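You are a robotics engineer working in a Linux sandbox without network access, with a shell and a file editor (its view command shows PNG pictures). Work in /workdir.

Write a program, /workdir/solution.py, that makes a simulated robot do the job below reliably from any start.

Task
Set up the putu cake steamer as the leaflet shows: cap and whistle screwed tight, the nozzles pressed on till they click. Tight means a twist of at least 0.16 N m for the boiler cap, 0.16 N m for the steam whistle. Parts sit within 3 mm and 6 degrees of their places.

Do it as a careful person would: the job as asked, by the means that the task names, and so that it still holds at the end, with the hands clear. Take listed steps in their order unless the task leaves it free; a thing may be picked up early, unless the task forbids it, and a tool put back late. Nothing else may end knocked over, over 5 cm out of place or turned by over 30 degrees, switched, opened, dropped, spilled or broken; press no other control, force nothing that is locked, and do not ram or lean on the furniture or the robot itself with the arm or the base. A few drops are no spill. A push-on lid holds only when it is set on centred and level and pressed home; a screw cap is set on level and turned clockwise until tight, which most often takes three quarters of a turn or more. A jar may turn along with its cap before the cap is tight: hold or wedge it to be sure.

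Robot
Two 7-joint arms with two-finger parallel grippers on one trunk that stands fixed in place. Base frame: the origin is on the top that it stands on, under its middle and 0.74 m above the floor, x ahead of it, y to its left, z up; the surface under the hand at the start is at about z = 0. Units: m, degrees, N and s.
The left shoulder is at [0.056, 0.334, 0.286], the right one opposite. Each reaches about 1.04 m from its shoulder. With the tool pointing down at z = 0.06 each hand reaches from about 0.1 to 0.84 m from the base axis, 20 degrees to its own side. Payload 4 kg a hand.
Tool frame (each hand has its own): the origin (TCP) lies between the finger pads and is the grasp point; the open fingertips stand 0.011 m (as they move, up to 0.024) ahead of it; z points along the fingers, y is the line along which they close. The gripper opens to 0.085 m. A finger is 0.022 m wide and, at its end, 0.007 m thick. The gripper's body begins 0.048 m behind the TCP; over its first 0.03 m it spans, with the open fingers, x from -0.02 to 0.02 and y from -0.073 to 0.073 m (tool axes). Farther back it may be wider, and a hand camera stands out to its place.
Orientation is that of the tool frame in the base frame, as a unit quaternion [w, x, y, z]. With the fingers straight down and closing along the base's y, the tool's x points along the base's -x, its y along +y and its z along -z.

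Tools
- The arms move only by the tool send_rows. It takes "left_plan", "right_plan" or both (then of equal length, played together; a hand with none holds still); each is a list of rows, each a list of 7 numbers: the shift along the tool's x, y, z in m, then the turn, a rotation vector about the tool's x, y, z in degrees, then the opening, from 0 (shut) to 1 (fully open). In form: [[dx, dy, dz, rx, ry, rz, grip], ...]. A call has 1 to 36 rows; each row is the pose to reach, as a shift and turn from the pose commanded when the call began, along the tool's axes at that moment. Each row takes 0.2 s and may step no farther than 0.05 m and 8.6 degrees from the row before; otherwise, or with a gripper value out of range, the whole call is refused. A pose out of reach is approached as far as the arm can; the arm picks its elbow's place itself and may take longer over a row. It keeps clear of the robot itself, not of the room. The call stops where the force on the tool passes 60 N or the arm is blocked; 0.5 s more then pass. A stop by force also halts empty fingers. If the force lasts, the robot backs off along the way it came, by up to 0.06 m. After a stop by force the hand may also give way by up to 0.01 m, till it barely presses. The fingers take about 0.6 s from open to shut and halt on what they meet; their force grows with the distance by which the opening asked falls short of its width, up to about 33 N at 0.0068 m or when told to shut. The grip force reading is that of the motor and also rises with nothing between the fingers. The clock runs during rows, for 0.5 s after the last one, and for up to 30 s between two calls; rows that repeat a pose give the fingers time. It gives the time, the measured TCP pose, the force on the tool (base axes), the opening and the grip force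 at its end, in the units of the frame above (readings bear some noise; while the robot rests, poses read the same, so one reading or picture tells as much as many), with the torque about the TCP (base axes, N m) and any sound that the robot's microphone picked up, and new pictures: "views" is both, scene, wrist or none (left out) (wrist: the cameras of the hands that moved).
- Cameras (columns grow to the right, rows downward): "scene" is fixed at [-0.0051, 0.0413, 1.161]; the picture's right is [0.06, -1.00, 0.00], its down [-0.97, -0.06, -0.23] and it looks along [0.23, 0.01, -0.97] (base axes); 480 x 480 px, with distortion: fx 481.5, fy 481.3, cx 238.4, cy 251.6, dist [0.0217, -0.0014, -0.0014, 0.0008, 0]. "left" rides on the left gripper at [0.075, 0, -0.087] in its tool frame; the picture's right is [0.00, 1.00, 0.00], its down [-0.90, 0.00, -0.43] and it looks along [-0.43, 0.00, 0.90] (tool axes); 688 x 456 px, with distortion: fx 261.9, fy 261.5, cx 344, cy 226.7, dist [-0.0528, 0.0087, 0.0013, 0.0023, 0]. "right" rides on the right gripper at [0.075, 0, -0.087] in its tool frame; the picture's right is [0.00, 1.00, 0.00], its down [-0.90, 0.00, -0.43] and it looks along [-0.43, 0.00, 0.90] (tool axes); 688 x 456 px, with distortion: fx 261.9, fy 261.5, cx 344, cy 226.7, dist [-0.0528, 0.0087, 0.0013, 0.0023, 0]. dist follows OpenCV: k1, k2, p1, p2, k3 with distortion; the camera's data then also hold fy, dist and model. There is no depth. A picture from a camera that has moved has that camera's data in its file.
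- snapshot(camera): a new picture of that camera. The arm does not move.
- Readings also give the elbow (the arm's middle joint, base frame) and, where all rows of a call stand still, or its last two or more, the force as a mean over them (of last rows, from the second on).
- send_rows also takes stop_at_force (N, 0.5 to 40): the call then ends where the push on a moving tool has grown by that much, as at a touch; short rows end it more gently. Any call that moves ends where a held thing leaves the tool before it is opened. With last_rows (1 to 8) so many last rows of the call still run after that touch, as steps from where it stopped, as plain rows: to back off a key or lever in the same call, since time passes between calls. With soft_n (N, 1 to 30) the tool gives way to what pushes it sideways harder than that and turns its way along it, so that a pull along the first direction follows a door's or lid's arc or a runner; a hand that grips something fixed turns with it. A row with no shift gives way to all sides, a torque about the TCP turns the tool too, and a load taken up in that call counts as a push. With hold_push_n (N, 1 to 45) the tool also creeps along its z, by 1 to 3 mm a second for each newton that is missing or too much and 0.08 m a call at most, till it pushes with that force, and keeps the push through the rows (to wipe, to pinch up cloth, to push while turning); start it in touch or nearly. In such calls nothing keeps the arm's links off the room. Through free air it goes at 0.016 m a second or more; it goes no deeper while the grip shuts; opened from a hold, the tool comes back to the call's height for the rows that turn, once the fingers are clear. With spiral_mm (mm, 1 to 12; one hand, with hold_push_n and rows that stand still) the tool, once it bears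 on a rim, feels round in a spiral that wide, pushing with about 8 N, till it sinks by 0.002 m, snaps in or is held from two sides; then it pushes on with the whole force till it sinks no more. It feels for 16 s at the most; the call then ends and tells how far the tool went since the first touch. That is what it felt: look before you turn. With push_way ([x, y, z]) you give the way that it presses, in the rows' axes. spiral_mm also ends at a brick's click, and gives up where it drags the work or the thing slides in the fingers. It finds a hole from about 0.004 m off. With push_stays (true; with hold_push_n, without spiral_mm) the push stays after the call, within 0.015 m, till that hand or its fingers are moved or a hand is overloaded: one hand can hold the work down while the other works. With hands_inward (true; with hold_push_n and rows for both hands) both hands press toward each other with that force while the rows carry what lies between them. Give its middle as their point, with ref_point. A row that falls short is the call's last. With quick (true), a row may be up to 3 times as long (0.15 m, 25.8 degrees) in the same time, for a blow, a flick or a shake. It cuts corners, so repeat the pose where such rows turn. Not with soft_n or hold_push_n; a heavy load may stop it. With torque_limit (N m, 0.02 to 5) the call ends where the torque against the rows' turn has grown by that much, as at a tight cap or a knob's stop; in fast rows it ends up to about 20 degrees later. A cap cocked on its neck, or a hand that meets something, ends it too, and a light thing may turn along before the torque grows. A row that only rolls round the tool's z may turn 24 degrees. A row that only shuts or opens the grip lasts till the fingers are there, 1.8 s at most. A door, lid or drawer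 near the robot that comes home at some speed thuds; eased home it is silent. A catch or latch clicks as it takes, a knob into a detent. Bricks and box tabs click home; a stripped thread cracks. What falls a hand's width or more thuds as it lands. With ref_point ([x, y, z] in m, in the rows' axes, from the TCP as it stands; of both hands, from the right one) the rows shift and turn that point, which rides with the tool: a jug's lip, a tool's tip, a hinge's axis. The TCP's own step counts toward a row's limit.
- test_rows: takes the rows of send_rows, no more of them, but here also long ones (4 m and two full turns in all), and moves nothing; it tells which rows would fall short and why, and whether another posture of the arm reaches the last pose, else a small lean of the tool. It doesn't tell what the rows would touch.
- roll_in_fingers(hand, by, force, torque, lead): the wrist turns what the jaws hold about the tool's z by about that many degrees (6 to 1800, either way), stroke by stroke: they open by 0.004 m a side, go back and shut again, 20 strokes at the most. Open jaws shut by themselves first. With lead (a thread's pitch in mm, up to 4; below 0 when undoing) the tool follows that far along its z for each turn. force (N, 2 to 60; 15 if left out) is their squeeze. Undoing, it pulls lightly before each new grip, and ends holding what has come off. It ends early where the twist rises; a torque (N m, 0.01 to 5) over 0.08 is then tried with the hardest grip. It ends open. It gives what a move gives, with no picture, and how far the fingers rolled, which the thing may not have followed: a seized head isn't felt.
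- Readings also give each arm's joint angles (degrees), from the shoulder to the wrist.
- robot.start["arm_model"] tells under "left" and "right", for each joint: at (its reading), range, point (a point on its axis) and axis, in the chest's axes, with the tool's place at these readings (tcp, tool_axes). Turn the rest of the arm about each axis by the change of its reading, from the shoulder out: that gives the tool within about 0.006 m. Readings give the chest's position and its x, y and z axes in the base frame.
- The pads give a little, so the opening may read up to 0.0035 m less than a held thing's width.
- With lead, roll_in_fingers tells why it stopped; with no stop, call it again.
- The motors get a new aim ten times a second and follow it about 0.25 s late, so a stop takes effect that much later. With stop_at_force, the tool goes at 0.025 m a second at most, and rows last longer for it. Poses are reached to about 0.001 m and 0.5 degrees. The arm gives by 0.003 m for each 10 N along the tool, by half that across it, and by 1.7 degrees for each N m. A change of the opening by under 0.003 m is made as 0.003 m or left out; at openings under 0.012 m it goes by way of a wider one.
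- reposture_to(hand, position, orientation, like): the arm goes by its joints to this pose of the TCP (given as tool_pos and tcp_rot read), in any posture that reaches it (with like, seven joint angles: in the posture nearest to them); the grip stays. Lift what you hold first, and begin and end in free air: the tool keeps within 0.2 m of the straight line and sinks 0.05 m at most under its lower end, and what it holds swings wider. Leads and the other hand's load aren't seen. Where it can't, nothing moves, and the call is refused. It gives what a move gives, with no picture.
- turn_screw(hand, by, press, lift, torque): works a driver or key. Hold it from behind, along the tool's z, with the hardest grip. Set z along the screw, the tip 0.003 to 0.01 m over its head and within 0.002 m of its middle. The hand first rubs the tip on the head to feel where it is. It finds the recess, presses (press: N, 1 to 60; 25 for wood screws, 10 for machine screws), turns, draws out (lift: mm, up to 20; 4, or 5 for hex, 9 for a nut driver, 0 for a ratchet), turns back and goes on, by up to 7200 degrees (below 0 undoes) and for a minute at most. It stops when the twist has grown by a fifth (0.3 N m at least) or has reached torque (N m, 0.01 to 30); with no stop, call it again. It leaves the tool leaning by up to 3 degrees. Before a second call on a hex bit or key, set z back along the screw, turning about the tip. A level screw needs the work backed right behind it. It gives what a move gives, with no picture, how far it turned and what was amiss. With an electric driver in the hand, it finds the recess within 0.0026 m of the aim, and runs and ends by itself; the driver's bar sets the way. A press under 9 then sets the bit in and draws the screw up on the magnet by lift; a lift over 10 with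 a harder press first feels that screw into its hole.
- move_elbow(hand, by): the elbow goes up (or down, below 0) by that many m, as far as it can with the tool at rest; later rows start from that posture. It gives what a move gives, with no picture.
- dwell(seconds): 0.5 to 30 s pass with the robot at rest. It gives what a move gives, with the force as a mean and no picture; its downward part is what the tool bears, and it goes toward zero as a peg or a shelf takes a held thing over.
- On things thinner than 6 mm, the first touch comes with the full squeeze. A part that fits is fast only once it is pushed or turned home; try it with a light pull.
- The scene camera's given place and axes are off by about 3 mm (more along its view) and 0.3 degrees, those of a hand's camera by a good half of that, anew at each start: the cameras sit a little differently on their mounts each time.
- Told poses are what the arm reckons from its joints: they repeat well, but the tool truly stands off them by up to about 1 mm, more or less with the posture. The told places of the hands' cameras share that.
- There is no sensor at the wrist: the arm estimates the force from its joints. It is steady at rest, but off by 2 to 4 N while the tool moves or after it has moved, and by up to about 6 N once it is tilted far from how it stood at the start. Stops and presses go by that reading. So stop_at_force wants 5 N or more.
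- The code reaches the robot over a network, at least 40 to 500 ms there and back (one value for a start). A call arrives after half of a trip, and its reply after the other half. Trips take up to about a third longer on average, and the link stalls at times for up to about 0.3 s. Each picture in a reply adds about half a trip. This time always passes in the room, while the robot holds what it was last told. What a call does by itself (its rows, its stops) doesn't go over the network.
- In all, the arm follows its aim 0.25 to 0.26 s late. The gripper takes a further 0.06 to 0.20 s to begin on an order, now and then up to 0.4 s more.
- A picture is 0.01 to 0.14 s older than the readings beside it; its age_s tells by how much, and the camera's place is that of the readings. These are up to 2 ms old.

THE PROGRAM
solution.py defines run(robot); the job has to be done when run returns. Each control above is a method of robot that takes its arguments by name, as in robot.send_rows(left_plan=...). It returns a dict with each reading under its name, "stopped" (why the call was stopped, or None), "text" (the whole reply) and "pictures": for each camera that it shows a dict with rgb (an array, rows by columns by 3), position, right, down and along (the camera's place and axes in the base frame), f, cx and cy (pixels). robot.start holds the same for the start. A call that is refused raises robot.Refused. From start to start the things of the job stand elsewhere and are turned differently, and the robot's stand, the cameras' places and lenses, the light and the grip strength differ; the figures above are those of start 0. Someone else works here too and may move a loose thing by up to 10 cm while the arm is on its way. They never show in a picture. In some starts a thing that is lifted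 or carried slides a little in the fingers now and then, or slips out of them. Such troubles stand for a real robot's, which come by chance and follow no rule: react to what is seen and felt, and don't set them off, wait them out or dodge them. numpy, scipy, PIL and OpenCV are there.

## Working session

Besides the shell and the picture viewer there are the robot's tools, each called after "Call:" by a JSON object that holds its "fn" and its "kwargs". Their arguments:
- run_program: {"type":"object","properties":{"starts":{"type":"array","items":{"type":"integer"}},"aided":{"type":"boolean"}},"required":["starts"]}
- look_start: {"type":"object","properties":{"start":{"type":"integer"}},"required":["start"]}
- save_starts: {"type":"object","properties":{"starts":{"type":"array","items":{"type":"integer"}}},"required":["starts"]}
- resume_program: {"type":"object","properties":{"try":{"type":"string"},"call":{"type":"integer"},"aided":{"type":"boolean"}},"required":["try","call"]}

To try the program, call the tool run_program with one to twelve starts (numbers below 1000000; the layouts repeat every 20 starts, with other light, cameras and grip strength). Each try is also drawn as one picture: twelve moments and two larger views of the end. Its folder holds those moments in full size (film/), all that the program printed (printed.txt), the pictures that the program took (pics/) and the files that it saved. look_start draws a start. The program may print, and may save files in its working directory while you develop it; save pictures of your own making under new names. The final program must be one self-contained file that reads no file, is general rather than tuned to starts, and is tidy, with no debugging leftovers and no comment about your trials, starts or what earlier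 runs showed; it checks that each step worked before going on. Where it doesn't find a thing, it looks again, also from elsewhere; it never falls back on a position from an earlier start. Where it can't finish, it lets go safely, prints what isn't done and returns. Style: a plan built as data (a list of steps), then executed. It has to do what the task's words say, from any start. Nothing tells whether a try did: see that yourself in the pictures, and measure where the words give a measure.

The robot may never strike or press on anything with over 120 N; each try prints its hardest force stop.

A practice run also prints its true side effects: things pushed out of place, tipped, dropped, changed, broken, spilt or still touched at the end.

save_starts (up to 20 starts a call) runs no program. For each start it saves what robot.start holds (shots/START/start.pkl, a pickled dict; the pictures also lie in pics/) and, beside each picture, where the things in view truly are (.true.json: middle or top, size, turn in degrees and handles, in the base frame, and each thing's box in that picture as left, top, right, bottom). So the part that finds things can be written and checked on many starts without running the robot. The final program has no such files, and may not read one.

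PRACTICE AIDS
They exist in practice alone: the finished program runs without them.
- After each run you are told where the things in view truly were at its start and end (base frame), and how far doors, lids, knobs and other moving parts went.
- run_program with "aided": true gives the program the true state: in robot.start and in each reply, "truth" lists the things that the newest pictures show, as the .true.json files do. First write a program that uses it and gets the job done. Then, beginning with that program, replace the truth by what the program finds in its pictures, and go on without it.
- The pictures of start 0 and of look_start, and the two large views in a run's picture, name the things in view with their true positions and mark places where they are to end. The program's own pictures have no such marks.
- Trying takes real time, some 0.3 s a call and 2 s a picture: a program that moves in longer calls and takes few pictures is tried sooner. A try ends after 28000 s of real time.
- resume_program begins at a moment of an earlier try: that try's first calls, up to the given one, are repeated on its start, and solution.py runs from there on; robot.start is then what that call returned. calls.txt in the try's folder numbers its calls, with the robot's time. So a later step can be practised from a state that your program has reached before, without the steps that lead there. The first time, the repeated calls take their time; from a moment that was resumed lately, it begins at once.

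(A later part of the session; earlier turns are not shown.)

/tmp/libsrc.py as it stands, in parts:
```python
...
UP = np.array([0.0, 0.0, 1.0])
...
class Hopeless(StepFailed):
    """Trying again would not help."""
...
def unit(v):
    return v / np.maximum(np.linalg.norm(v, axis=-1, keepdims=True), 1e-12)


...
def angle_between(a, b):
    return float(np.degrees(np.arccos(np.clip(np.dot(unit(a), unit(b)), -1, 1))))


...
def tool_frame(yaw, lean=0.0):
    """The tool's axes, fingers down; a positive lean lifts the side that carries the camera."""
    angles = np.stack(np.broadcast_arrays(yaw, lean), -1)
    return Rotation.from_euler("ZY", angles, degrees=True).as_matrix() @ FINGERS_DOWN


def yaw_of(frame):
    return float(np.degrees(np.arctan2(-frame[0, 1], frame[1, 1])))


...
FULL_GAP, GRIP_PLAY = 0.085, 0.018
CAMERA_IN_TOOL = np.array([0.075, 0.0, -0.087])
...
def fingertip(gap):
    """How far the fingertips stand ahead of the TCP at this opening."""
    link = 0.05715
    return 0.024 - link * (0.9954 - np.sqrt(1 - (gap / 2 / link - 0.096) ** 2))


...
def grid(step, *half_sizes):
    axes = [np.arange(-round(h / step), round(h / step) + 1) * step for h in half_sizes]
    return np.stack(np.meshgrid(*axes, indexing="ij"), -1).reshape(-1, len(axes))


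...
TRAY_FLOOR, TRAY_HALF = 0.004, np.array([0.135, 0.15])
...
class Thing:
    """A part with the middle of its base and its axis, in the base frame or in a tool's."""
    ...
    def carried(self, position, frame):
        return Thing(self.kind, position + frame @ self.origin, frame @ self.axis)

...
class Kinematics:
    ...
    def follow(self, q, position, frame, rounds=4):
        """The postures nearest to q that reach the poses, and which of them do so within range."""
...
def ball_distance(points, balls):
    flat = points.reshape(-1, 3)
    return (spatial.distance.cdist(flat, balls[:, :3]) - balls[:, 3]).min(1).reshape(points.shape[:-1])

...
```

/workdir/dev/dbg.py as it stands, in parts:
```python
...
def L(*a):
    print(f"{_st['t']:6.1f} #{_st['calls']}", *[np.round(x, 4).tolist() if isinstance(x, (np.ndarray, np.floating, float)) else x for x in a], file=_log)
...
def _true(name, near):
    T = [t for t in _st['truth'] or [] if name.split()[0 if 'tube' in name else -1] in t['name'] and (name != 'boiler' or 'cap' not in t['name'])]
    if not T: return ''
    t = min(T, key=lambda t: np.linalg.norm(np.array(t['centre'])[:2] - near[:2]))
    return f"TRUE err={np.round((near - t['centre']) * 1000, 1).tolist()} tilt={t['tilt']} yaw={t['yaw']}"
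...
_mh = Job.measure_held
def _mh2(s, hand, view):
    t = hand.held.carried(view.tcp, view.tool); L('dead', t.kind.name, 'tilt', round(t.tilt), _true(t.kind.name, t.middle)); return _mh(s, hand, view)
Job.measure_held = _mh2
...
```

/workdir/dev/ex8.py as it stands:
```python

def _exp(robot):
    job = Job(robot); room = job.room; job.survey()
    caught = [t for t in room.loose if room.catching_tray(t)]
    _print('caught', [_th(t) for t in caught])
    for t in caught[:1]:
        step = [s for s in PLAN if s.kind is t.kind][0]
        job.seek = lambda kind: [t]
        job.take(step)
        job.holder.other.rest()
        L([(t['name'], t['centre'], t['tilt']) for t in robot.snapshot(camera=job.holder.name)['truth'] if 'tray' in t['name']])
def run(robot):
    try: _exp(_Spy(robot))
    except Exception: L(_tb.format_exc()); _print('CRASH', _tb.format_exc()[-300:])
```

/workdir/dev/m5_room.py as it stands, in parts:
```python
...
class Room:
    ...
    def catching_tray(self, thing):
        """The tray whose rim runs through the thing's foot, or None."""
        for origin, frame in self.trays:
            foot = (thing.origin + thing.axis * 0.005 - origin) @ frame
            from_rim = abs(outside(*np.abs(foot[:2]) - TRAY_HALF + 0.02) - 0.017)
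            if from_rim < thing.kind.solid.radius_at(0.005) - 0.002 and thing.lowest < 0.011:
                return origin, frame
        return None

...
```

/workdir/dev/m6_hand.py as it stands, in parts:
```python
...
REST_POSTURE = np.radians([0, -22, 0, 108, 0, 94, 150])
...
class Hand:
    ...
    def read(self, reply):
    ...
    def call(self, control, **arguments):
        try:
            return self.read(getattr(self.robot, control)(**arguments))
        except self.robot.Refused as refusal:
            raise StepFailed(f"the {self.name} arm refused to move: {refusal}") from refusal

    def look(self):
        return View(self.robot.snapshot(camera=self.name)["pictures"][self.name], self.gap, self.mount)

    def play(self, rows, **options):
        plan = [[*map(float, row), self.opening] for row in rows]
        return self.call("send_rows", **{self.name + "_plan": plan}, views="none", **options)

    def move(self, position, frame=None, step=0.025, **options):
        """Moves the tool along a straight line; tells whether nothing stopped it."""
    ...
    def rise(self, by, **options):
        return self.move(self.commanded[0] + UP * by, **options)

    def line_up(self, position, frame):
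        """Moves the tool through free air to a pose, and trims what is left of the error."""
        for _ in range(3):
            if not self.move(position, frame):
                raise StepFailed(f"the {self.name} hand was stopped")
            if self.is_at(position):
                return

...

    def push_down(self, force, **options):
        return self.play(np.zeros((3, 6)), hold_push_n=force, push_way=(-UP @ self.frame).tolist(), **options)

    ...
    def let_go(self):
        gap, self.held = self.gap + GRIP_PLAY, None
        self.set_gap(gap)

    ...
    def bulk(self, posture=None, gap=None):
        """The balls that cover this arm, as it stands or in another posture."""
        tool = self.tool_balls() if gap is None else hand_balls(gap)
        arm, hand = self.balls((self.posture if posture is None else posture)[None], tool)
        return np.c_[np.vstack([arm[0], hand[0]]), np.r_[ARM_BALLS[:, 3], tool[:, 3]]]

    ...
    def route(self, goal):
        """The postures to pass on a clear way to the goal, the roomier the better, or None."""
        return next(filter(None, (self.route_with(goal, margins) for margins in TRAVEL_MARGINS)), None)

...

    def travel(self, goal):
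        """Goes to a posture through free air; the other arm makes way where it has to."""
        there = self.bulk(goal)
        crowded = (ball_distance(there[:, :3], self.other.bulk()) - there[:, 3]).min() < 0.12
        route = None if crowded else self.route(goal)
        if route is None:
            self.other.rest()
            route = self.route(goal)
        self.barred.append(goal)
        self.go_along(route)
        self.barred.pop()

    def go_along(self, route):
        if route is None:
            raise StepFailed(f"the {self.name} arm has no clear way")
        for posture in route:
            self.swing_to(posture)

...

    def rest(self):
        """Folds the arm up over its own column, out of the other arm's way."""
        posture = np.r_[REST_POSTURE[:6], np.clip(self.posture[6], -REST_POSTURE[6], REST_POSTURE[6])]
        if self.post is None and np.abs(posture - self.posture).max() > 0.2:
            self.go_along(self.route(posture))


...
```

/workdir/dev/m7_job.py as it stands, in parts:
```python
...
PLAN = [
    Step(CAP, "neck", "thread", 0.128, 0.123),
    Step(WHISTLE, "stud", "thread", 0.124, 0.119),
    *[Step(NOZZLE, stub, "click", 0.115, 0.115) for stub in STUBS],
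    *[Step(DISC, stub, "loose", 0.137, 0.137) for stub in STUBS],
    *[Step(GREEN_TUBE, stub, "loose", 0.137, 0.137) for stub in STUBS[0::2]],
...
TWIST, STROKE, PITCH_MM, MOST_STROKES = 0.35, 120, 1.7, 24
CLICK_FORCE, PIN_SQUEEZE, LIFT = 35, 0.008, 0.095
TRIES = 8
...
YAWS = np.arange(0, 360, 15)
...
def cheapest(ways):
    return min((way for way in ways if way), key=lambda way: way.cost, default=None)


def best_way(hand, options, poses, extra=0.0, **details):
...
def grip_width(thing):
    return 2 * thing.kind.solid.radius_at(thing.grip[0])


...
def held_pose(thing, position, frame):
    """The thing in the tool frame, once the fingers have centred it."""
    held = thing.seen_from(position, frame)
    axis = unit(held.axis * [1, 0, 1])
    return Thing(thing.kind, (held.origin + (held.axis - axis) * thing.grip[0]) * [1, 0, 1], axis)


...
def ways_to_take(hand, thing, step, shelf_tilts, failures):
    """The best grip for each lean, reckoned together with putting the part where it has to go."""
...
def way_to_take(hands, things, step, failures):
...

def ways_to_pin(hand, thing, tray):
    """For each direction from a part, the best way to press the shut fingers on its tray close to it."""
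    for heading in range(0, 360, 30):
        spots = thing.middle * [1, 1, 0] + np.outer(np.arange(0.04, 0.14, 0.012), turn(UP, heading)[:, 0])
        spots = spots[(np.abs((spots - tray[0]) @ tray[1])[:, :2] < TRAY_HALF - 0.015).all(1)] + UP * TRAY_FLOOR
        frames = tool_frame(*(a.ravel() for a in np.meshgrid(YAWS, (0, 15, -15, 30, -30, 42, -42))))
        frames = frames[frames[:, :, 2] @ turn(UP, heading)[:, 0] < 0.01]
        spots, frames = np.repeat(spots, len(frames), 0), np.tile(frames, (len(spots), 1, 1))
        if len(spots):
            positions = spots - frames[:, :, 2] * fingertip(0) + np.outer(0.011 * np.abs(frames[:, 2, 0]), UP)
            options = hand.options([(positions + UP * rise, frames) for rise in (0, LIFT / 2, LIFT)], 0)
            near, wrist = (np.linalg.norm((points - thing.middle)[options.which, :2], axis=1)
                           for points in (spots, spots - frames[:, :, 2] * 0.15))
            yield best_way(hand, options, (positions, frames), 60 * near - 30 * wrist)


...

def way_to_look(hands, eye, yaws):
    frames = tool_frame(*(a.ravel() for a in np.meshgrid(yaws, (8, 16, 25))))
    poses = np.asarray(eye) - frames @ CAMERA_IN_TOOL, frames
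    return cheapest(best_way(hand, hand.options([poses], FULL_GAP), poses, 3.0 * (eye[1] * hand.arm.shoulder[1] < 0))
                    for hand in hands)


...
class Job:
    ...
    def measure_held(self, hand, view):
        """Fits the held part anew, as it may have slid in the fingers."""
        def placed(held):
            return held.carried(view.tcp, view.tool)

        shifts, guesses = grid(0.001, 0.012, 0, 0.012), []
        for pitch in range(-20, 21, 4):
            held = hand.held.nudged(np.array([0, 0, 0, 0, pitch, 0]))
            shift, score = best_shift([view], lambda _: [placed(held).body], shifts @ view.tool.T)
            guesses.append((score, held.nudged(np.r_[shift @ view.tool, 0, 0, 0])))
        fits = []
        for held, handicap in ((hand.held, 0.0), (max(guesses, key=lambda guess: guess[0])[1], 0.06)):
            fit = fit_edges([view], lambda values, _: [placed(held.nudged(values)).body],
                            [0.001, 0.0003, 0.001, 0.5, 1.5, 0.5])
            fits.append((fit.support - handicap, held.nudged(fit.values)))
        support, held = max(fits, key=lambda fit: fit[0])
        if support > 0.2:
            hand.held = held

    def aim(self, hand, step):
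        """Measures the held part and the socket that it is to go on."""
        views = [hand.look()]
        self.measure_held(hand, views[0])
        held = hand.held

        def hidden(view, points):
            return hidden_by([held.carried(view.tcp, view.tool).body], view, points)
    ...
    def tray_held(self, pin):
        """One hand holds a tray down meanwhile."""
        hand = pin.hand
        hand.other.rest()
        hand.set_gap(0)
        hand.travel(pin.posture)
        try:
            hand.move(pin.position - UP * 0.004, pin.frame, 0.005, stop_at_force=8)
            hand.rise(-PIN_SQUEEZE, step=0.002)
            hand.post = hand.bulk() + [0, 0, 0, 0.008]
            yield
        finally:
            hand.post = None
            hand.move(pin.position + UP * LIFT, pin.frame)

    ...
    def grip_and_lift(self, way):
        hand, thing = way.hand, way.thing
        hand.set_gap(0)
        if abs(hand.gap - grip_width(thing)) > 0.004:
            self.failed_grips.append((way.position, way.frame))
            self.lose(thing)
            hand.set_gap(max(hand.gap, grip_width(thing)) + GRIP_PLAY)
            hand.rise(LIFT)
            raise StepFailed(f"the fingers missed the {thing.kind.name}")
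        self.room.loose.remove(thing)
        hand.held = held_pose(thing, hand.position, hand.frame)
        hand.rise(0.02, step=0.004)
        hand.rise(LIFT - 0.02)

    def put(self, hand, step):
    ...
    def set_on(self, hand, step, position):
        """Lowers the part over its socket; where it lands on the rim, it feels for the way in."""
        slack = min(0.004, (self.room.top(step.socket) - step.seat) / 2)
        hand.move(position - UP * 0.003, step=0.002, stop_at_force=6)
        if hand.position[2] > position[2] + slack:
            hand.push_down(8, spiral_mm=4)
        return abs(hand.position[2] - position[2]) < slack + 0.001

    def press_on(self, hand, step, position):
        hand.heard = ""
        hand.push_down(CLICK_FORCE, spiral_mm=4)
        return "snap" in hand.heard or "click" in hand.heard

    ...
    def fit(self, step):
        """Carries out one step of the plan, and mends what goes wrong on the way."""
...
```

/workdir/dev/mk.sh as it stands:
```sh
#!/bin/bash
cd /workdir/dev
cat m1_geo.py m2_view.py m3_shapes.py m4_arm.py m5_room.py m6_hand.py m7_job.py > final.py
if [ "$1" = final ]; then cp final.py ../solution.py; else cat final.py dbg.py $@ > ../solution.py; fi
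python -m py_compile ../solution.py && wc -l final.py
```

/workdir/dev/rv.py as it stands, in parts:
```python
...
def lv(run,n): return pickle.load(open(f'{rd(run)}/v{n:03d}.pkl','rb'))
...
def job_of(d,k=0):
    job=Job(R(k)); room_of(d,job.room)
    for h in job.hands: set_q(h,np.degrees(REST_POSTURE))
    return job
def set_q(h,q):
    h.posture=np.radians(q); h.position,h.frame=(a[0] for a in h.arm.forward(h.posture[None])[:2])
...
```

View /workdir/runs/018_start5/film.png

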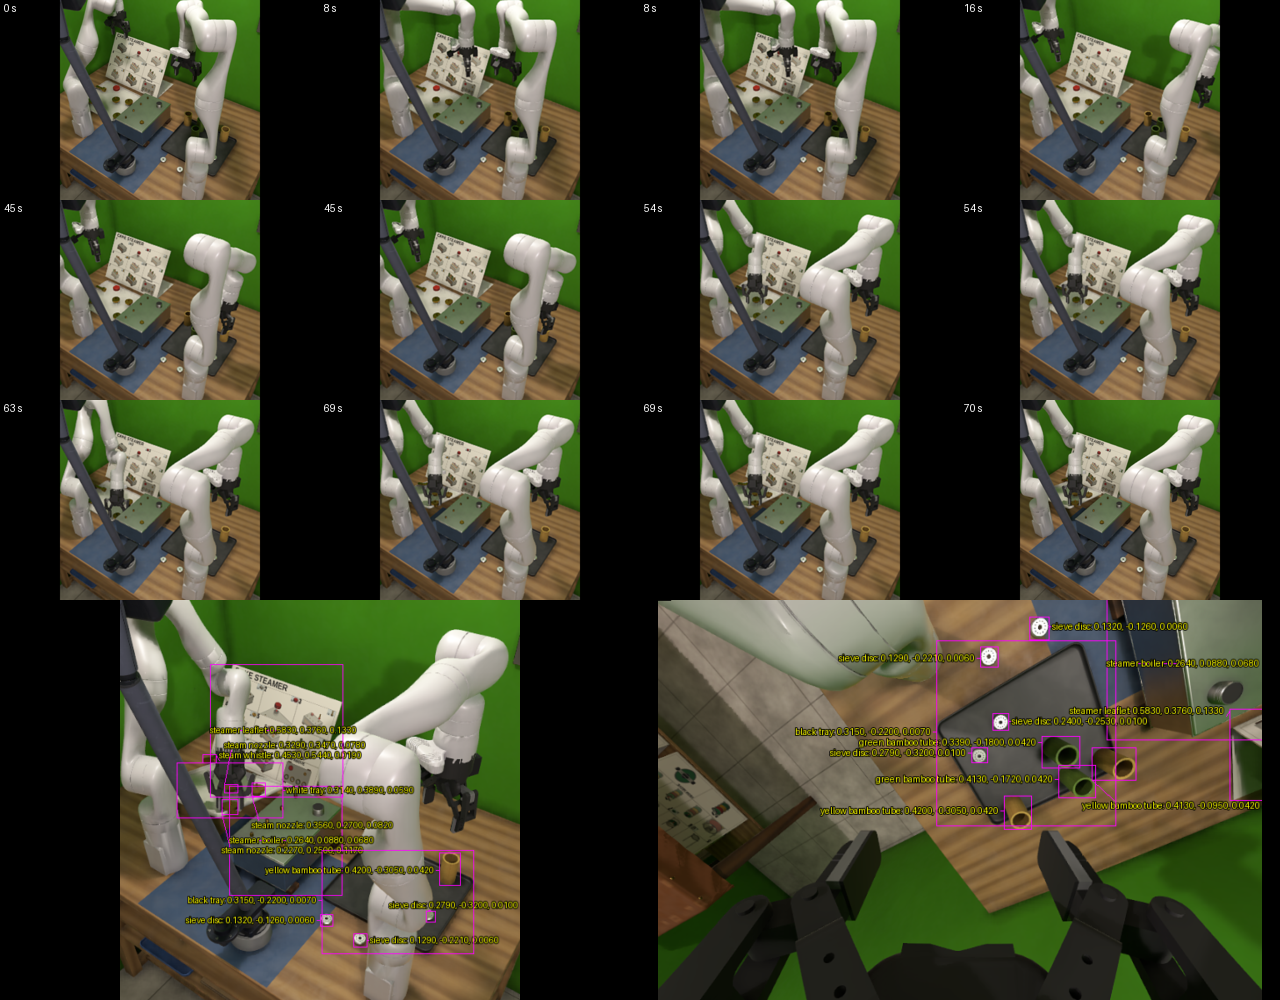

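```bash
cd /workdir/dev && export OMP_NUM_THREADS=1 && python - <<'E'
import re
s=open('m7_job.py').read()
a=s.index('def ways_to_pin('); b=s.index('def way_to_look(')
s=s[:a]+'''def way_to_press(hand, thing, tray):
    """The best way to set the shut fingers on a tray so that it stays flat while a part is pulled off it."""
    spots, pulled = grid(0.03, 0.12, 0.12, 0), (thing.middle - tray[0]) @ tray[1]
    bearing = (PIN_FORCE * spots - PULL_FORCE * pulled) / (PIN_FORCE - PULL_FORCE)
    steady = (TRAY_HALF - np.abs(bearing[:, :2])).min(1)
    frames = tool_frame(*(a.ravel() for a in np.meshgrid(YAWS[::2], (0, 20, -20, 38))))
    spot, frame = (a.ravel() for a in np.meshgrid(np.flatnonzero(steady > 0), range(len(frames))))
    frames = frames[frame]
    positions = (tray[0] + spots[spot] @ tray[1].T - frames[:, :, 2] * fingertip(0)
                 + np.outer(TRAY_FLOOR + 0.011 * np.abs(frames[:, 2, 0]), UP))
    options = hand.options([(positions + UP * rise, frames) for rise in (0, LIFT)], 0)
    return best_way(hand, options, (positions, frames), 4 * np.exp(-steady[spot[options.which]] / 0.03))


def way_to_pin(hands, thing, step, tray):
    """A way to hold a tray down that leaves the other hand room to take a part off it."""
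    plans = []
    for take in filter(None, (way for hand in hands for way in ways_to_take(hand, thing, step, [None], []))):
        hand = take.hand
        gripping = hand.arm.follow(take.posture[None], take.position[None], take.frame[None], 8)[0][0]
        hand.post = np.vstack([hand.bulk(posture, grip_width(thing) + GRIP_PLAY) + [0, 0, 0, 0.02]
                               for posture in (take.posture, gripping)])
        pin = way_to_press(hand.other, thing, tray)
        hand.post = None
        if pin:
            plans.append(replace(pin, cost=pin.cost + take.cost))
    return cheapest(plans)


'''+s[b:]
s=s.replace('CLICK_FORCE, PIN_SQUEEZE, LIFT = 35, 0.008, 0.095','CLICK_FORCE, PIN_FORCE, PULL_FORCE = 35, 40, 17\nLIFT, PULL_SECONDS = 0.095, 900')
s=s.replace('''            hand.rise(-PIN_SQUEEZE, step=0.002)
''','')
s=s.replace('''        hand.rise(0.02, step=0.004)
        hand.rise(LIFT - 0.02)
''','''        if hand.other.post is None:
            hand.rise(0.02, step=0.004)
        else:
            self.ease_out(hand)
        hand.move(way.position + UP * LIFT)

    def ease_out(self, hand):
        """Pulls gently and steadily on a part that is caught on the held tray, until it comes free."""
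        free = hand.position[2] + 0.025
        hand.other.push(-UP, PIN_FORCE, push_stays=True)
        for _ in range(PULL_SECONDS // 20):
            hand.push(UP, PULL_FORCE)
            if hand.position[2] > free:
                return
            hand.call("dwell", seconds=20)
        hand.let_go()
        raise Hopeless("a part is stuck fast on its tray")
''')
s=s.replace('hand.push_down(8, spiral_mm=4)','hand.push(-UP, 8, spiral_mm=4)').replace('hand.push_down(CLICK_FORCE, spiral_mm=4)','hand.push(-UP, CLICK_FORCE, spiral_mm=4)')
open('m7_job.py','w').write(s)
s=open('m6_hand.py').read()
s=s.replace('''    def push_down(self, force, **options):
        return self.play(np.zeros((3, 6)), hold_push_n=force, push_way=(-UP @ self.frame).tolist(), **options)''','''    def push(self, direction, force, **options):
        return self.play(np.zeros((3, 6)), hold_push_n=force, push_way=(direction @ self.frame).tolist(), **options)''')
open('m6_hand.py','w').write(s)
s=open('m5_room.py').read()
s=s.replace('and thing.lowest < 0.011:','and thing.lowest < 0.016:')
open('m5_room.py','w').write(s)
E
./mk.sh ex8.py
cat > t_pin.py <<'E'
from rv import *
lean=lambda f: round(float(np.degrees(np.arctan2(f[2,0],-f[2,2]))))
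for run,k in (('018_start5',5),('019_start1',1)):
  for clear in (0,1):
    d=lv(run,6); job=job_of(d,k); room=job.room
    thing=[t for t in room.loose if room.catching_tray(t)][0]; tray=room.catching_tray(thing)
    step=[s for s in PLAN if s.kind is thing.kind][-1]
    if clear: room.loose=[t for t in room.loose if t is thing or t.kind not in [s.kind for s in PLAN[:PLAN.index(step)+1]]]
    t0=time.time(); w=way_to_pin(job.hands,thing,step,tray)
    if not w: print(run,clear,'none'); continue
    print(run,clear,'pin',w.hand.name,round(w.cost,1),w.position,round(yaw_of(w.frame)),lean(w.frame),np.degrees(w.posture).round(),round(time.time()-t0,1), bool(w.hand.route(w.posture)))
    h=w.hand; h.gap=0; set_q(h,np.degrees(h.arm.follow(w.posture[None],w.position[None],w.frame[None],8)[0][0])); h.post=h.bulk()+[0,0,0,0.008]
    w=way_to_take([h.other],[thing],step,[]); w.hand.gap=grip_width(thing)+GRIP_PLAY
    print('   take',w.hand.name,round(w.cost,1),round(yaw_of(w.frame)),lean(w.frame),np.degrees(w.posture).round(),bool(w.hand.route(w.posture)))
E
python t_pin.py
```

```text
1764 final.py
018_start5 0 pin left 8.1 [0.268 0.383 0.029] 60 38 [-53.  34. -23. 119.  -6.  63. 154.] 2.8 True
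   take right 4.4 30 12 [ 70.  56.   0.  50.  -8.  83. 142.] True
018_start5 1 pin left 8.0 [0.298 0.382 0.029] 60 38 [-49.  36. -23. 114.  -7.  65. 152.] 2.3 True
   take right 4.4 30 12 [ 70.  56.   0.  50.  -8.  83. 142.] True
019_start1 0 pin left 4.9 [ 0.336 -0.175  0.03 ] -30 -20 [ 63.  37.  -7.  94.  29.  36. 120.] 5.6 True
   take right 2.1 -75 12 [ 16.  25.   3. 105. -17.  52. 102.] True
019_start1 1 pin left 4.9 [ 0.336 -0.175  0.03 ] -30 -20 [ 63.  37.  -7.  94.  29.  36. 120.] 4.4 True
   take right 2.1 -75 12 [ 16.  25.   3. 105. -17.  52. 102.] True
```

Call:
{"fn": "run_program", "kwargs": {"starts": [1,5], "aided": true}}

```text
start 1: the program ran to its end; ended at 204 s after 41 calls; force stops 0; side effects: putu tube2 is still touched; picture: runs/021_start1/film.png
truly, at the start (base frame, m): steamer boiler middle [0.3, 0.043, 0.068], turned 15.0 degrees; sieve disc middle [0.24, -0.171, 0.01], turned 180.0 degrees; green bamboo tube middle [0.307, -0.392, 0.042], turned -20.0 degrees; sieve disc middle [0.267, -0.261, 0.01], turned -94.0 degrees; yellow bamboo tube middle [0.421, -0.346, 0.042], turned 98.0 degrees; sieve disc middle [0.125, -0.265, 0.006], turned -148.0 degrees; green bamboo tube middle [0.449, -0.169, 0.043], turned 90.0 degrees; sieve disc middle [0.252, -0.323, 0.01], turned 175.0 degrees; yellow bamboo tube middle [0.345, -0.232, 0.042], turned -142.0 degrees; boiler cap middle [0.4, 0.252, 0.012], turned -36.0 degrees; steam whistle middle [0.341, 0.398, 0.016], turned -80.0 degrees; steam nozzle middle [0.24, 0.44, 0.022], turned 180.0 degrees; steam nozzle middle [0.317, 0.297, 0.022], turned 166.0 degrees; steam nozzle middle [0.24, 0.306, 0.022], turned 180.0 degrees; steam nozzle middle [0.25,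 0.241, 0.022], turned 174.0 degrees; black tray middle [0.315, -0.27, 0.007], turned -90.0 degrees
truly, at the end (base frame, m): steamer boiler middle [0.3, 0.043, 0.068], turned 15.0 degrees; sieve disc middle [0.238, -0.171, 0.01], turned -179.0 degrees; green bamboo tube middle [0.307, -0.39, 0.042], turned -19.0 degrees; sieve disc middle [0.267, -0.261, 0.01], turned -94.0 degrees; yellow bamboo tube middle [0.422, -0.344, 0.042], turned 98.0 degrees; sieve disc middle [0.125, -0.265, 0.006], turned -148.0 degrees; green bamboo tube middle [0.448, -0.171, 0.137], turned 89.0 degrees; sieve disc middle [0.252, -0.322, 0.01], turned 176.0 degrees; yellow bamboo tube middle [0.345, -0.231, 0.042], turned -141.0 degrees; boiler cap middle [0.4, 0.252, 0.012], turned -36.0 degrees; steam whistle middle [0.341, 0.398, 0.016], turned -80.0 degrees; steam nozzle middle [0.24, 0.44, 0.022], turned 180.0 degrees; steam nozzle middle [0.317, 0.297, 0.022], turned 166.0 degrees; steam nozzle middle [0.24, 0.306, 0.022], turned 180.0 degrees; steam nozzle middle [0.25, 0.241, 0.022], turned 174.0 degrees; black tray middle [0.316, -0.27, 0.007], turned -89.0 degrees
caught ['green tube o=[447.8, -168.8, 4.3] a=[0.003, -0.0, 1.0]']

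start 5: the program ran to its end; ended at 241 s after 47 calls; force stops 0; side effects: putu nozzle2 is still touched; picture: runs/021_start5/film.png
truly, at the start (base frame, m): steamer boiler middle [0.264, 0.088, 0.068], turned -180.0 degrees; sieve disc middle [0.132, -0.126, 0.006], turned 101.0 degrees; green bamboo tube middle [0.339, -0.18, 0.042], turned 154.0 degrees; sieve disc middle [0.129, -0.221, 0.006], turned 125.0 degrees; yellow bamboo tube middle [0.413, -0.095, 0.042], turned 9.0 degrees; sieve disc middle [0.24, -0.253, 0.01], turned -180.0 degrees; green bamboo tube middle [0.413, -0.172, 0.042], turned -25.0 degrees; sieve disc middle [0.279, -0.32, 0.01], turned 131.0 degrees; yellow bamboo tube middle [0.42, -0.305, 0.042], turned -114.0 degrees; boiler cap middle [0.426, 0.432, 0.012], turned 58.0 degrees; steam whistle middle [0.364, 0.507, 0.019], turned -92.0 degrees; steam nozzle middle [0.244, 0.464, 0.022], turned -66.0 degrees; steam nozzle middle [0.359, 0.274, 0.022], turned -2.0 degrees; steam nozzle middle [0.227, 0.25, 0.023], turned -92.0 degrees; steam nozzle middle [0.332, 0.351, 0.022], turned -150.0 degrees; steamer leaflet middle [0.583, 0.376, 0.133], turned -91.0 degrees
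truly, at the end (base frame, m): steamer boiler middle [0.264, 0.088, 0.068], turned -180.0 degrees; sieve disc middle [0.132, -0.126, 0.006], turned 101.0 degrees; green bamboo tube middle [0.339, -0.18, 0.042], turned 154.0 degrees; sieve disc middle [0.129, -0.221, 0.006], turned 125.0 degrees; yellow bamboo tube middle [0.413, -0.095, 0.042], turned 9.0 degrees; green bamboo tube middle [0.413, -0.172, 0.042], turned -25.0 degrees; sieve disc middle [0.279, -0.32, 0.01], turned 131.0 degrees; yellow bamboo tube middle [0.42, -0.305, 0.042], turned -114.0 degrees; boiler cap middle [0.426, 0.432, 0.012], turned 58.0 degrees; steam whistle middle [0.362, 0.506, 0.016], turned 146.0 degrees; steam nozzle middle [0.244, 0.464, 0.022], turned -66.0 degrees; steam nozzle middle [0.36, 0.274, 0.022], turned -2.0 degrees; steam nozzle middle [0.226, 0.25, 0.114], turned -92.0 degrees; steam nozzle middle [0.332, 0.351, 0.022], turned -150.0 degrees; white tray middle [0.32, 0.395, 0.007], turned -92.0 degrees; steamer leaflet middle [0.583, 0.376, 0.133], turned -91.0 degrees
caught ['steam nozzle o=[226.4, 250.2, 3.7] a=[0.011, 0.02, 1.0]']
CRASH _to
    self.swing_to(goal, halvings - 1)
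    ~~~~~~~~~~~~~^^^^^^^^^^^^^^^^^^^^
  File "solution.py", line 1144, in swing_to
    raise StepFailed(f"the {self.name} arm refused to move: {refusal}") from refusal
<run_path>.StepFailed: the left arm refused to move: it found no way there; nothing moved
```

```bash
cd /workdir/runs; for r in 021_start1 021_start5; do echo == $r; sed -n '/survey/,$p' $r/log.txt | cut -c1-200 | head -70; done
```

```text
== 021_start1
  11.5 #10 survey cpu 19.2 14 things [[-0.19, 2.19, -1.2, 0.07, 0.06, 0.01], [-1.07, -1.61, 1.18, -0.0, 0.01, 0.05]]
  11.5 #10 way left cost 5.1 yaw -30 lean -20 [0.3059, -0.1757, 0.0304]    cpu 5.1
  37.4 #11     repo r  [0.2157, -0.3291, 0.3883] F [0.5, -0.9, -1.1] g 0.0851 q [2, -22, 1, 108, 0, 94, 149] 
  39.0 #12     send l  [0.2912, 0.3058, 0.2528] F [0.4, -1.0, -0.6] g 0.0 q [-2, -2, -1, 119, -5, 69, 148] 
  42.5 #13     repo l  [0.3055, -0.1759, 0.1653] F [-1.1, -0.6, -2.3] g 0.0 q [51, 37, -32, 93, 45, 49, 106] 
  43.6 #14     repo l  [0.3064, -0.1755, 0.1247] F [-1.1, -2.1, -2.2] g 0.0 q [53, 40, -29, 95, 49, 44, 101] 
  48.5 #15     send l {'stop_at_force': 8} [0.3048, -0.1759, 0.0303] F [-0.5, 0.1, -0.3] g 0.0 q [58, 48, -21, 99, 60, 33, 89] {'stopped': "21 (left hand): touch; the commanded pose now lies on the ro
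  48.5 #15 way right cost 8.8 yaw -75 lean 24 [0.4474, -0.1667, 0.0692]  green tube o=[447.8, -168.8, 4.3] a=[0.003, -0.0, 1.0] TRUE err=[-1.1, 0.2, -0.2] tilt=0 yaw=90.0 cpu 0.7
  50.4 #16     send r  [0.2159, -0.3289, 0.3883] F [0.6, -1.0, -1.0] g 0.0604 q [2, -22, 1, 108, 0, 94, 149] 
  53.3 #17     repo r  [0.4473, -0.1668, 0.1643] F [-0.7, -2.5, 1.6] g 0.0604 q [8, 27, 3, 106, -30, 56, 119] 
  53.3 #18 look 6 right
  53.3 #18   examine green tube [0.448, -0.17] 0.76 TRUE err=[-1.0, -0.7, -0.5] tilt=0 yaw=90.0
  53.3 #18   examine yellow tube [0.345, -0.232] 0.85 TRUE err=[-0.2, -0.3, 0.6] tilt=0 yaw=-142.0
  53.3 #18   examine sieve disc [0.266, -0.261] 0.48 TRUE err=[-0.8, -0.2, -0.1] tilt=0 yaw=-94.0
  53.3 #18   examine sieve disc [0.125, -0.266] 0.24 TRUE err=[0.2, -0.7, -0.9] tilt=0 yaw=-148.0
  53.3 #18   examine sieve disc [0.244, -0.172] 0.2 TRUE err=[-22.8, 89.1, 0.1] tilt=0 yaw=-94.0
  53.3 #18 way right cost 7.9 yaw -75 lean 24 [0.4475, -0.1673, 0.0689]  green tube o=[448.0, -170.1, 4.0] a=[0.002, 0.013, 1.0] TRUE err=[-1.0, -0.7, -0.5] tilt=0 yaw=90.0 cpu 0.7
  55.7 #19     send r  [0.4477, -0.1677, 0.1639] F [0.2, -2.2, 0.9] g 0.0604 q [8, 27, 3, 106, -30, 56, 120] 
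  60.5 #20     send r {'stop_at_force': 8} [0.4474, -0.1669, 0.0685] F [-1.6, -1.9, 0.7] g 0.06 q [5, 38, 0, 111, -36, 42, 129] 
  62.1 #21     send r  [0.4478, -0.167, 0.0688] F [-1.2, -3.1, 1.1] g 0.0399 q [5, 38, 0, 111, -36, 42, 129] 
  63.3 #22     send l {'hold_push_n': 40} [0.3057, -0.1768, 0.0301] F [-4.5, 10.7, 30.1] g 0.0 q [58, 48, -20, 99, 60, 33, 88] 
  64.5 #23     send r {'hold_push_n': 17} [0.4481, -0.1701, 0.0689] F [3.3, -5.0, -18.5] g 0.0399 q [5, 38, 0, 111, -36, 42, 129] 
  85.1 #24     dwel r  [0.4481, -0.1699, 0.07] F [2.9, -4.6, -15.7] g 0.0399 q [6, 37, 0, 110, -36, 42, 128] 
  86.3 #25     send r {'hold_push_n': 17} [0.4481, -0.17, 0.0701] F [3.4, -4.6, -18.5] g 0.0399 q [6, 37, 0, 110, -36, 42, 128] 
 106.9 #26     dwel r  [0.4482, -0.1694, 0.0715] F [2.7, -4.2, -16.3] g 0.0399 q [6, 37, 0, 110, -36, 42, 128] 
 108.0 #27     send r {'hold_push_n': 17} [0.4482, -0.1694, 0.0716] F [2.8, -4.5, -17.0] g 0.0399 q [6, 37, 0, 110, -36, 42, 128] 
 128.6 #28     dwel r  [0.4482, -0.1695, 0.0727] F [2.0, -4.7, -14.5] g 0.0399 q [6, 37, 0, 110, -36, 43, 128] 
 129.8 #29     send r {'hold_push_n': 17} [0.4482, -0.1695, 0.0728] F [2.6, -4.6, -17.0] g 0.0399 q [6, 37, 0, 110, -36, 43, 128] 
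 150.4 #30     dwel r  [0.448, -0.169, 0.0742] F [1.8, -5.1, -13.5] g 0.0399 q [6, 37, 0, 111, -36, 42, 128] 
 151.6 #31     send r {'hold_push_n': 17} [0.4479, -0.169, 0.0743] F [3.2, -4.9, -18.5] g 0.0399 q [6, 37, 0, 111, -36, 42, 128] 
 172.2 #32     dwel r  [0.4478, -0.1688, 0.0755] F [1.3, -4.3, -13.7] g 0.0399 q [6, 37, 0, 111, -36, 43, 128] 
 173.4 #33     send r {'hold_push_n': 17} [0.4478, -0.1689, 0.0755] F [2.2, -4.3, -18.2] g 0.0399 q [6, 37, 0, 111, -36, 43, 128] 
 194.0 #34     dwel r  [0.4473, -0.1671, 0.0835] F [-0.6, -1.8, 0.3] g 0.0399 q [6, 36, 0, 110, -35, 44, 128] 
 195.2 #35     send r {'hold_push_n': 17} [0.4473, -0.1675, 0.1013] F [-1.0, -1.4, 0.5] g 0.0399 q [6, 34, 1, 110, -34, 46, 126] 
 196.5 #36     send r  [0.4475, -0.1681, 0.1637] F [-1.2, -2.1, -0.1] g 0.0399 q [7, 27, 2, 106, -30, 56, 119] 
 198.1 #37     send l  [0.3054, -0.1749, 0.0988] F [-0.3, -2.6, -3.3] g 0.0 q [54, 42, -28, 97, 52, 41, 98] 
 198.1 #37 took green tube o=[-29.1, -0.0, 58.0] a=[0.416, 0.0, -0.909]
 199.7 #38     repo l  [0.305, -0.175, 0.1992] F [-0.7, -1.3, -3.5] g 0.0 q [49, 34, -35, 90, 43, 54, 109] 
 201.9 #39     repo l  [0.3955, 0.1737, 0.3299] F [0.1, -2.7, -1.5] g 0.0 q [23, 6, -19, 99, 21, 74, 103] 
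 203.9 #40     repo l  [0.2157, 0.3291, 0.3885] F [-0.5, -0.4, -0.9] g 0.0 q [2, -22, 1, 108, 0, 94, 97] 
 203.9 #41 [('black tray', [0.316, -0.27, 0.007], 0)]
== 021_start5
  18.5 #12 survey cpu 18.8 14 things [[1.48, -0.69, -2.85, 0.08, -0.05, -0.08], [-1.08, 0.77, -0.72, 0.1, -0.02, 0.04]]
  18.5 #12 way left cost 8.2 yaw -120 lean -20 [0.2641, 0.3756, 0.0305]    cpu 2.6
  42.4 #13     repo r  [0.2157, -0.3286, 0.3883] F [2.6, 0.2, -0.9] g 0.0851 q [2, -22, 1, 108, 0, 94, 149] 
  44.1 #14     send l  [0.2158, 0.3283, 0.3878] F [-0.1, -0.1, -0.3] g 0.0 q [-3, -22, -2, 108, 0, 94, -149] 
  51.0 #15     repo l  [0.2642, 0.3751, 0.125] F [0.8, 1.3, 0.8] g 0.0 q [-47, 20, -23, 130, -5, 48, -32] 
  56.0 #16     send l {'stop_at_force': 8} [0.2645, 0.3756, 0.0301] F [-0.6, 0.1, 2.0] g 0.0 q [-42, 37, -18, 135, -1, 26, -33] {'stopped': "21 (left hand): touch; the commanded pose now lies on the r
  56.0 #16 way right cost 4.3 yaw 30 lean 12 [0.2251, 0.2497, 0.0367]  steam nozzle o=[226.4, 250.2, 3.7] a=[0.011, 0.02, 1.0] TRUE err=[-0.4, 0.6, -1.3] tilt=0 yaw=-92.0 cpu 0.3
  57.8 #17     send r  [0.2159, -0.3286, 0.388] F [2.6, 0.2, -0.9] g 0.0653 q [2, -22, 1, 108, 0, 94, 149] 
  60.7 #18     repo r  [0.3819, -0.0745, 0.3469] F [0.3, -1.2, 0.3] g 0.0653 q [34, 17, -2, 79, -3, 89, 145] 
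  63.5 #19     repo r  [0.2245, 0.2499, 0.1317] F [1.6, -0.2, 1.8] g 0.0653 q [69, 56, -3, 50, -6, 83, 140] 
  63.5 #20 look 6 right
  63.5 #20   examine steam nozzle [0.226, 0.249] 0.66 TRUE err=[-0.9, -0.7, -1.1] tilt=0 yaw=-92.0
  63.5 #20   examine steam nozzle [0.359, 0.274] 0.77 TRUE err=[0.4, 0.0, -1.6] tilt=0 yaw=-2.0
  63.5 #20 way right cost 3.3 yaw 30 lean 12 [0.2245, 0.2484, 0.0369]  steam nozzle o=[226.1, 248.9, 3.9] a=[-0.0, 0.022, 1.0] TRUE err=[-0.9, -0.7, -1.1] tilt=0 yaw=-92.0 cpu 0.3
  65.6 #21     send r  [0.2252, 0.2483, 0.1317] F [2.5, -0.4, 1.6] g 0.0653 q [69, 56, -3, 51, -6, 83, 140] 
  70.7 #22     send r {'stop_at_force': 8} [0.2243, 0.2484, 0.0364] F [0.4, -1.3, 1.6] g 0.0653 q [68, 62, -4, 56, -5, 72, 141] 
  72.6 #23     send r  [0.2246, 0.2482, 0.0368] F [0.3, -1.2, 1.7] g 0.0464 q [68, 62, -4, 56, -4, 72, 141] 
  74.0 #24     send l {'hold_push_n': 40} [0.2644, 0.3755, 0.0299] F [-1.9, -1.4, 37.5] g 0.0 q [-42, 37, -18, 135, -1, 26, -33] 
  75.4 #25     send r {'hold_push_n': 17} [0.2246, 0.2482, 0.0368] F [2.6, 7.5, -18.2] g 0.0464 q [68, 62, -4, 56, -4, 72, 141] 
  96.2 #26     dwel r  [0.2246, 0.2482, 0.0384] F [2.1, 6.6, -16.3] g 0.0464 q [68, 62, -4, 56, -4, 72, 141] 
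  97.6 #27     send r {'hold_push_n': 17} [0.2246, 0.2482, 0.0385] F [2.3, 6.9, -16.7] g 0.0464 q [68, 62, -4, 56, -4, 72, 141] 
 118.5 #28     dwel r  [0.2245, 0.2483, 0.0395] F [2.0, 6.3, -15.6] g 0.0464 q [68, 62, -4, 56, -4, 72, 141] 
 119.9 #29     send r {'hold_push_n': 17} [0.2245, 0.2483, 0.0396] F [2.2, 7.1, -17.0] g 0.0464 q [68, 62, -4, 56, -4, 72, 141] 
 140.7 #30     dwel r  [0.2242, 0.2482, 0.0409] F [1.9, 6.3, -15.1] g 0.0464 q [68, 62, -4, 56, -4, 72, 141] 
 142.2 #31     send r {'hold_push_n': 17} [0.2242, 0.2482, 0.041] F [2.2, 7.1, -16.8] g 0.0464 q [68, 62, -4, 56, -4, 72, 141] 
 163.0 #32     dwel r  [0.224, 0.2481, 0.0418] F [1.9, 6.0, -15.1] g 0.0464 q [68, 62, -4, 56, -4, 72, 141] 
 164.4 #33     send r {'hold_push_n': 17} [0.224, 0.2481, 0.0418] F [1.4, 6.0, -16.5] g 0.0464 q [68, 62, -4, 56, -4, 72, 141] 
 185.2 #34     dwel r  [0.2239, 0.2483, 0.043] F [1.2, 5.1, -14.7] g 0.0464 q [68, 62, -4, 56, -4, 72, 141] 
 186.7 #35     send r {'hold_push_n': 17} [0.2239, 0.2483, 0.0431] F [1.7, 6.5, -18.0] g 0.0464 q [68, 62, -4, 56, -4, 72, 141] 
 207.5 #36     dwel r  [0.2239, 0.2479, 0.0442] F [1.3, 5.3, -15.6] g 0.0464 q [68, 61, -4, 56, -4, 72, 141] 
 208.9 #37     send r {'hold_push_n': 17} [0.2239, 0.2479, 0.0443] F [1.6, 6.3, -18.2] g 0.0464 q [68, 61, -4, 56, -4, 72, 141] 
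 229.8 #38     dwel r  [0.2246, 0.2486, 0.0555] F [0.4, 0.0, 0.1] g 0.0461 q [68, 60, -4, 55, -4, 74, 141] 
 231.2 #39     send r {'hold_push_n': 17} [0.2245, 0.2482, 0.0741] F [0.0, -1.3, -1.4] g 0.0461 q [68, 59, -4, 54, -4, 76, 140] 
 232.8 #40     send r  [0.2247, 0.2486, 0.1322] F [0.2, -1.6, -1.7] g 0.0461 q [68, 56, -5, 50, -4, 83, 139] 
 234.6 #41     send l  [0.2641, 0.3755, 0.1122] F [0.7, 0.1, 0.5] g 0.0 q [-45, 22, -21, 132, -6, 44, -31] 
 234.6 #41 took steam nozzle o=[-8.5, 0.0, 31.9] a=[0.198, 0.0, -0.98]
 238.1 #42     repo l  [0.3171, 0.4343, 0.3951] F [-0.1, -0.2, 0.0] g 0.0 q [-23, -5, 0, 95, 0, 90, -31] 
 238.1 #42 REFUSED reposture_to it found no way there; nothing moved
 239.9 #43     repo l  [0.272, 0.3704, 0.3965] F [0.1, 0.4, 0.7] g 0.0 q [-11, -14, 0, 102, 0, 92, -31] 
 239.9 #43 REFUSED reposture_to it found no way there; nothing moved
 239.9 #43 REFUSED reposture_to it found no way there; nothing moved
 239.9 #43 REFUSED reposture_to it found no way there; nothing moved
 239.9 #43 Traceback (most recent call last):
  File "solution.py", line 1139, in swing_to
    reply = self.read(self.robot.reposture_to(
                      ~~~~~~~~~~~~~~~~~~~~~~~^
        hand=self.name, position=positions[-1].tolist(), orientation=to_quaternion(frames[-1]),
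        ^^^^^^^^^^^^^^^^^^^^^^^^^^^^^^^^^^^^^^^^^^^^^^^^^^^^^^^^^^^^^^^^^^^^^^^^^^^^^^^^^^^^^^^
        like=np.degrees(posture).tolist()))
        ^^^^^^^^^^^^^^^^^^^^^^^^^^^^^^^^^^
  File "solution.py", line 1780, in g
    try: rep = f(**kw)
               ~^^^^^^
           ~~~~~~~~~~~~^^
Refused: it found no way there; nothing moved

The above exception was the direct cause of the following exception:

Traceback (most recent call last):
  File "solution.py", line 1854, in run
    try: _exp(_Spy(robot))
         ~~~~^^^^^^^^^^^^^
  File "solution.py", line 1851, in _exp
    job.holder.other.rest()
    ~~~~~~~~~~~~~~~~~~~~~^^
  File "solution.py", line 1157, in rest
```

```bash
cd /workdir/dev && export OMP_NUM_THREADS=1 && python - <<'E'
s=open('m6_hand.py').read()
s=s.replace('''    def travel(self, goal):
        """Goes to a posture through free air; the other arm makes way where it has to."""
        there = self.bulk(goal)
        crowded = (ball_distance(there[:, :3], self.other.bulk()) - there[:, 3]).min() < 0.12
        route = None if crowded else self.route(goal)
''','''    def crowds(self, posture):
        """Whether the arm would be close to the other one in this posture."""
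        there = self.bulk(posture)
        return (ball_distance(there[:, :3], self.other.bulk()) - there[:, 3]).min() < 0.12

    def travel(self, goal):
        """Goes to a posture through free air; the other arm makes way where it has to."""
        route = None if self.crowds(goal) else self.route(goal)
''')
s=s.replace('''    def rest(self):
        """Folds the arm up over its own column, out of the other arm's way."""
        posture = np.r_[REST_POSTURE[:6], np.clip(self.posture[6], -REST_POSTURE[6], REST_POSTURE[6])]
        if self.post is None and np.abs(posture - self.posture).max() > 0.2:
            self.go_along(self.route(posture))
''','''    def rest(self, may_wait=True):
        """Folds the arm up over its own column, out of the other arm's way, once that has left the place."""
        posture = np.r_[REST_POSTURE[:6], np.clip(self.posture[6], -REST_POSTURE[6], REST_POSTURE[6])]
        if self.post is None and np.abs(posture - self.posture).max() > 0.2:
            if may_wait and self.crowds(posture):
                self.other.rest(may_wait=False)
            self.go_along(self.route(posture))
''')
open('m6_hand.py','w').write(s)
s=open('m7_job.py').read()
s=s.replace('''            hand.post = None
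            hand.move(pin.position + UP * LIFT, pin.frame)''','''            hand.post = None
            hand.line_up(pin.position + UP * LIFT, pin.frame)''')
s=s.replace('''        support, held = max(fits, key=lambda fit: fit[0])
        if support > 0.2:
            hand.held = held
''','''        support, held = max(fits, key=lambda fit: fit[0])
        if support > 0.2:
            sight = unit(held.middle - CAMERA_IN_TOOL)
            shift = held.middle - hand.held.middle
            aside = np.linalg.norm(shift - sight * (shift @ sight))
            up = UP @ view.tool
            weight = (np.eye(3) - np.outer(up, up)) / (0.001 + 0.3 * aside) ** 2 + np.outer(up, up) / (0.001 + 1.5 * aside) ** 2
            along = -(sight @ weight @ shift) / (sight @ weight @ sight + 1 / 0.004 ** 2)
            axis = held.axis if angle_between(held.axis, hand.held.axis) > 3.5 else hand.held.axis
            hand.held = Thing(held.kind, held.middle + sight * along - axis * held.kind.solid.height / 2, axis)
''')
s=s.replace('''        hand.held = held_pose(thing, hand.position, hand.frame)
''','''        hand.held = held_pose(thing, hand.position, hand.frame)
        hand.look()
''')
open('m7_job.py','w').write(s)
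s=open('dbg.py').read()
s=s.replace('''    t = hand.held.carried(view.tcp, view.tool); L('dead', t.kind.name, 'tilt', round(t.tilt), _true(t.kind.name, t.middle)); return _mh(s, hand, view)''',
'''    t = hand.held.carried(view.tcp, view.tool); L('dead', t.kind.name, 'tilt', round(t.tilt), _true(t.kind.name, t.middle), 'yaw', round(yaw_of(view.tool))); return _mh(s, hand, view)''')
open('dbg.py','w').write(s)
E
./mk.sh
```

```text
1777 final.py
```

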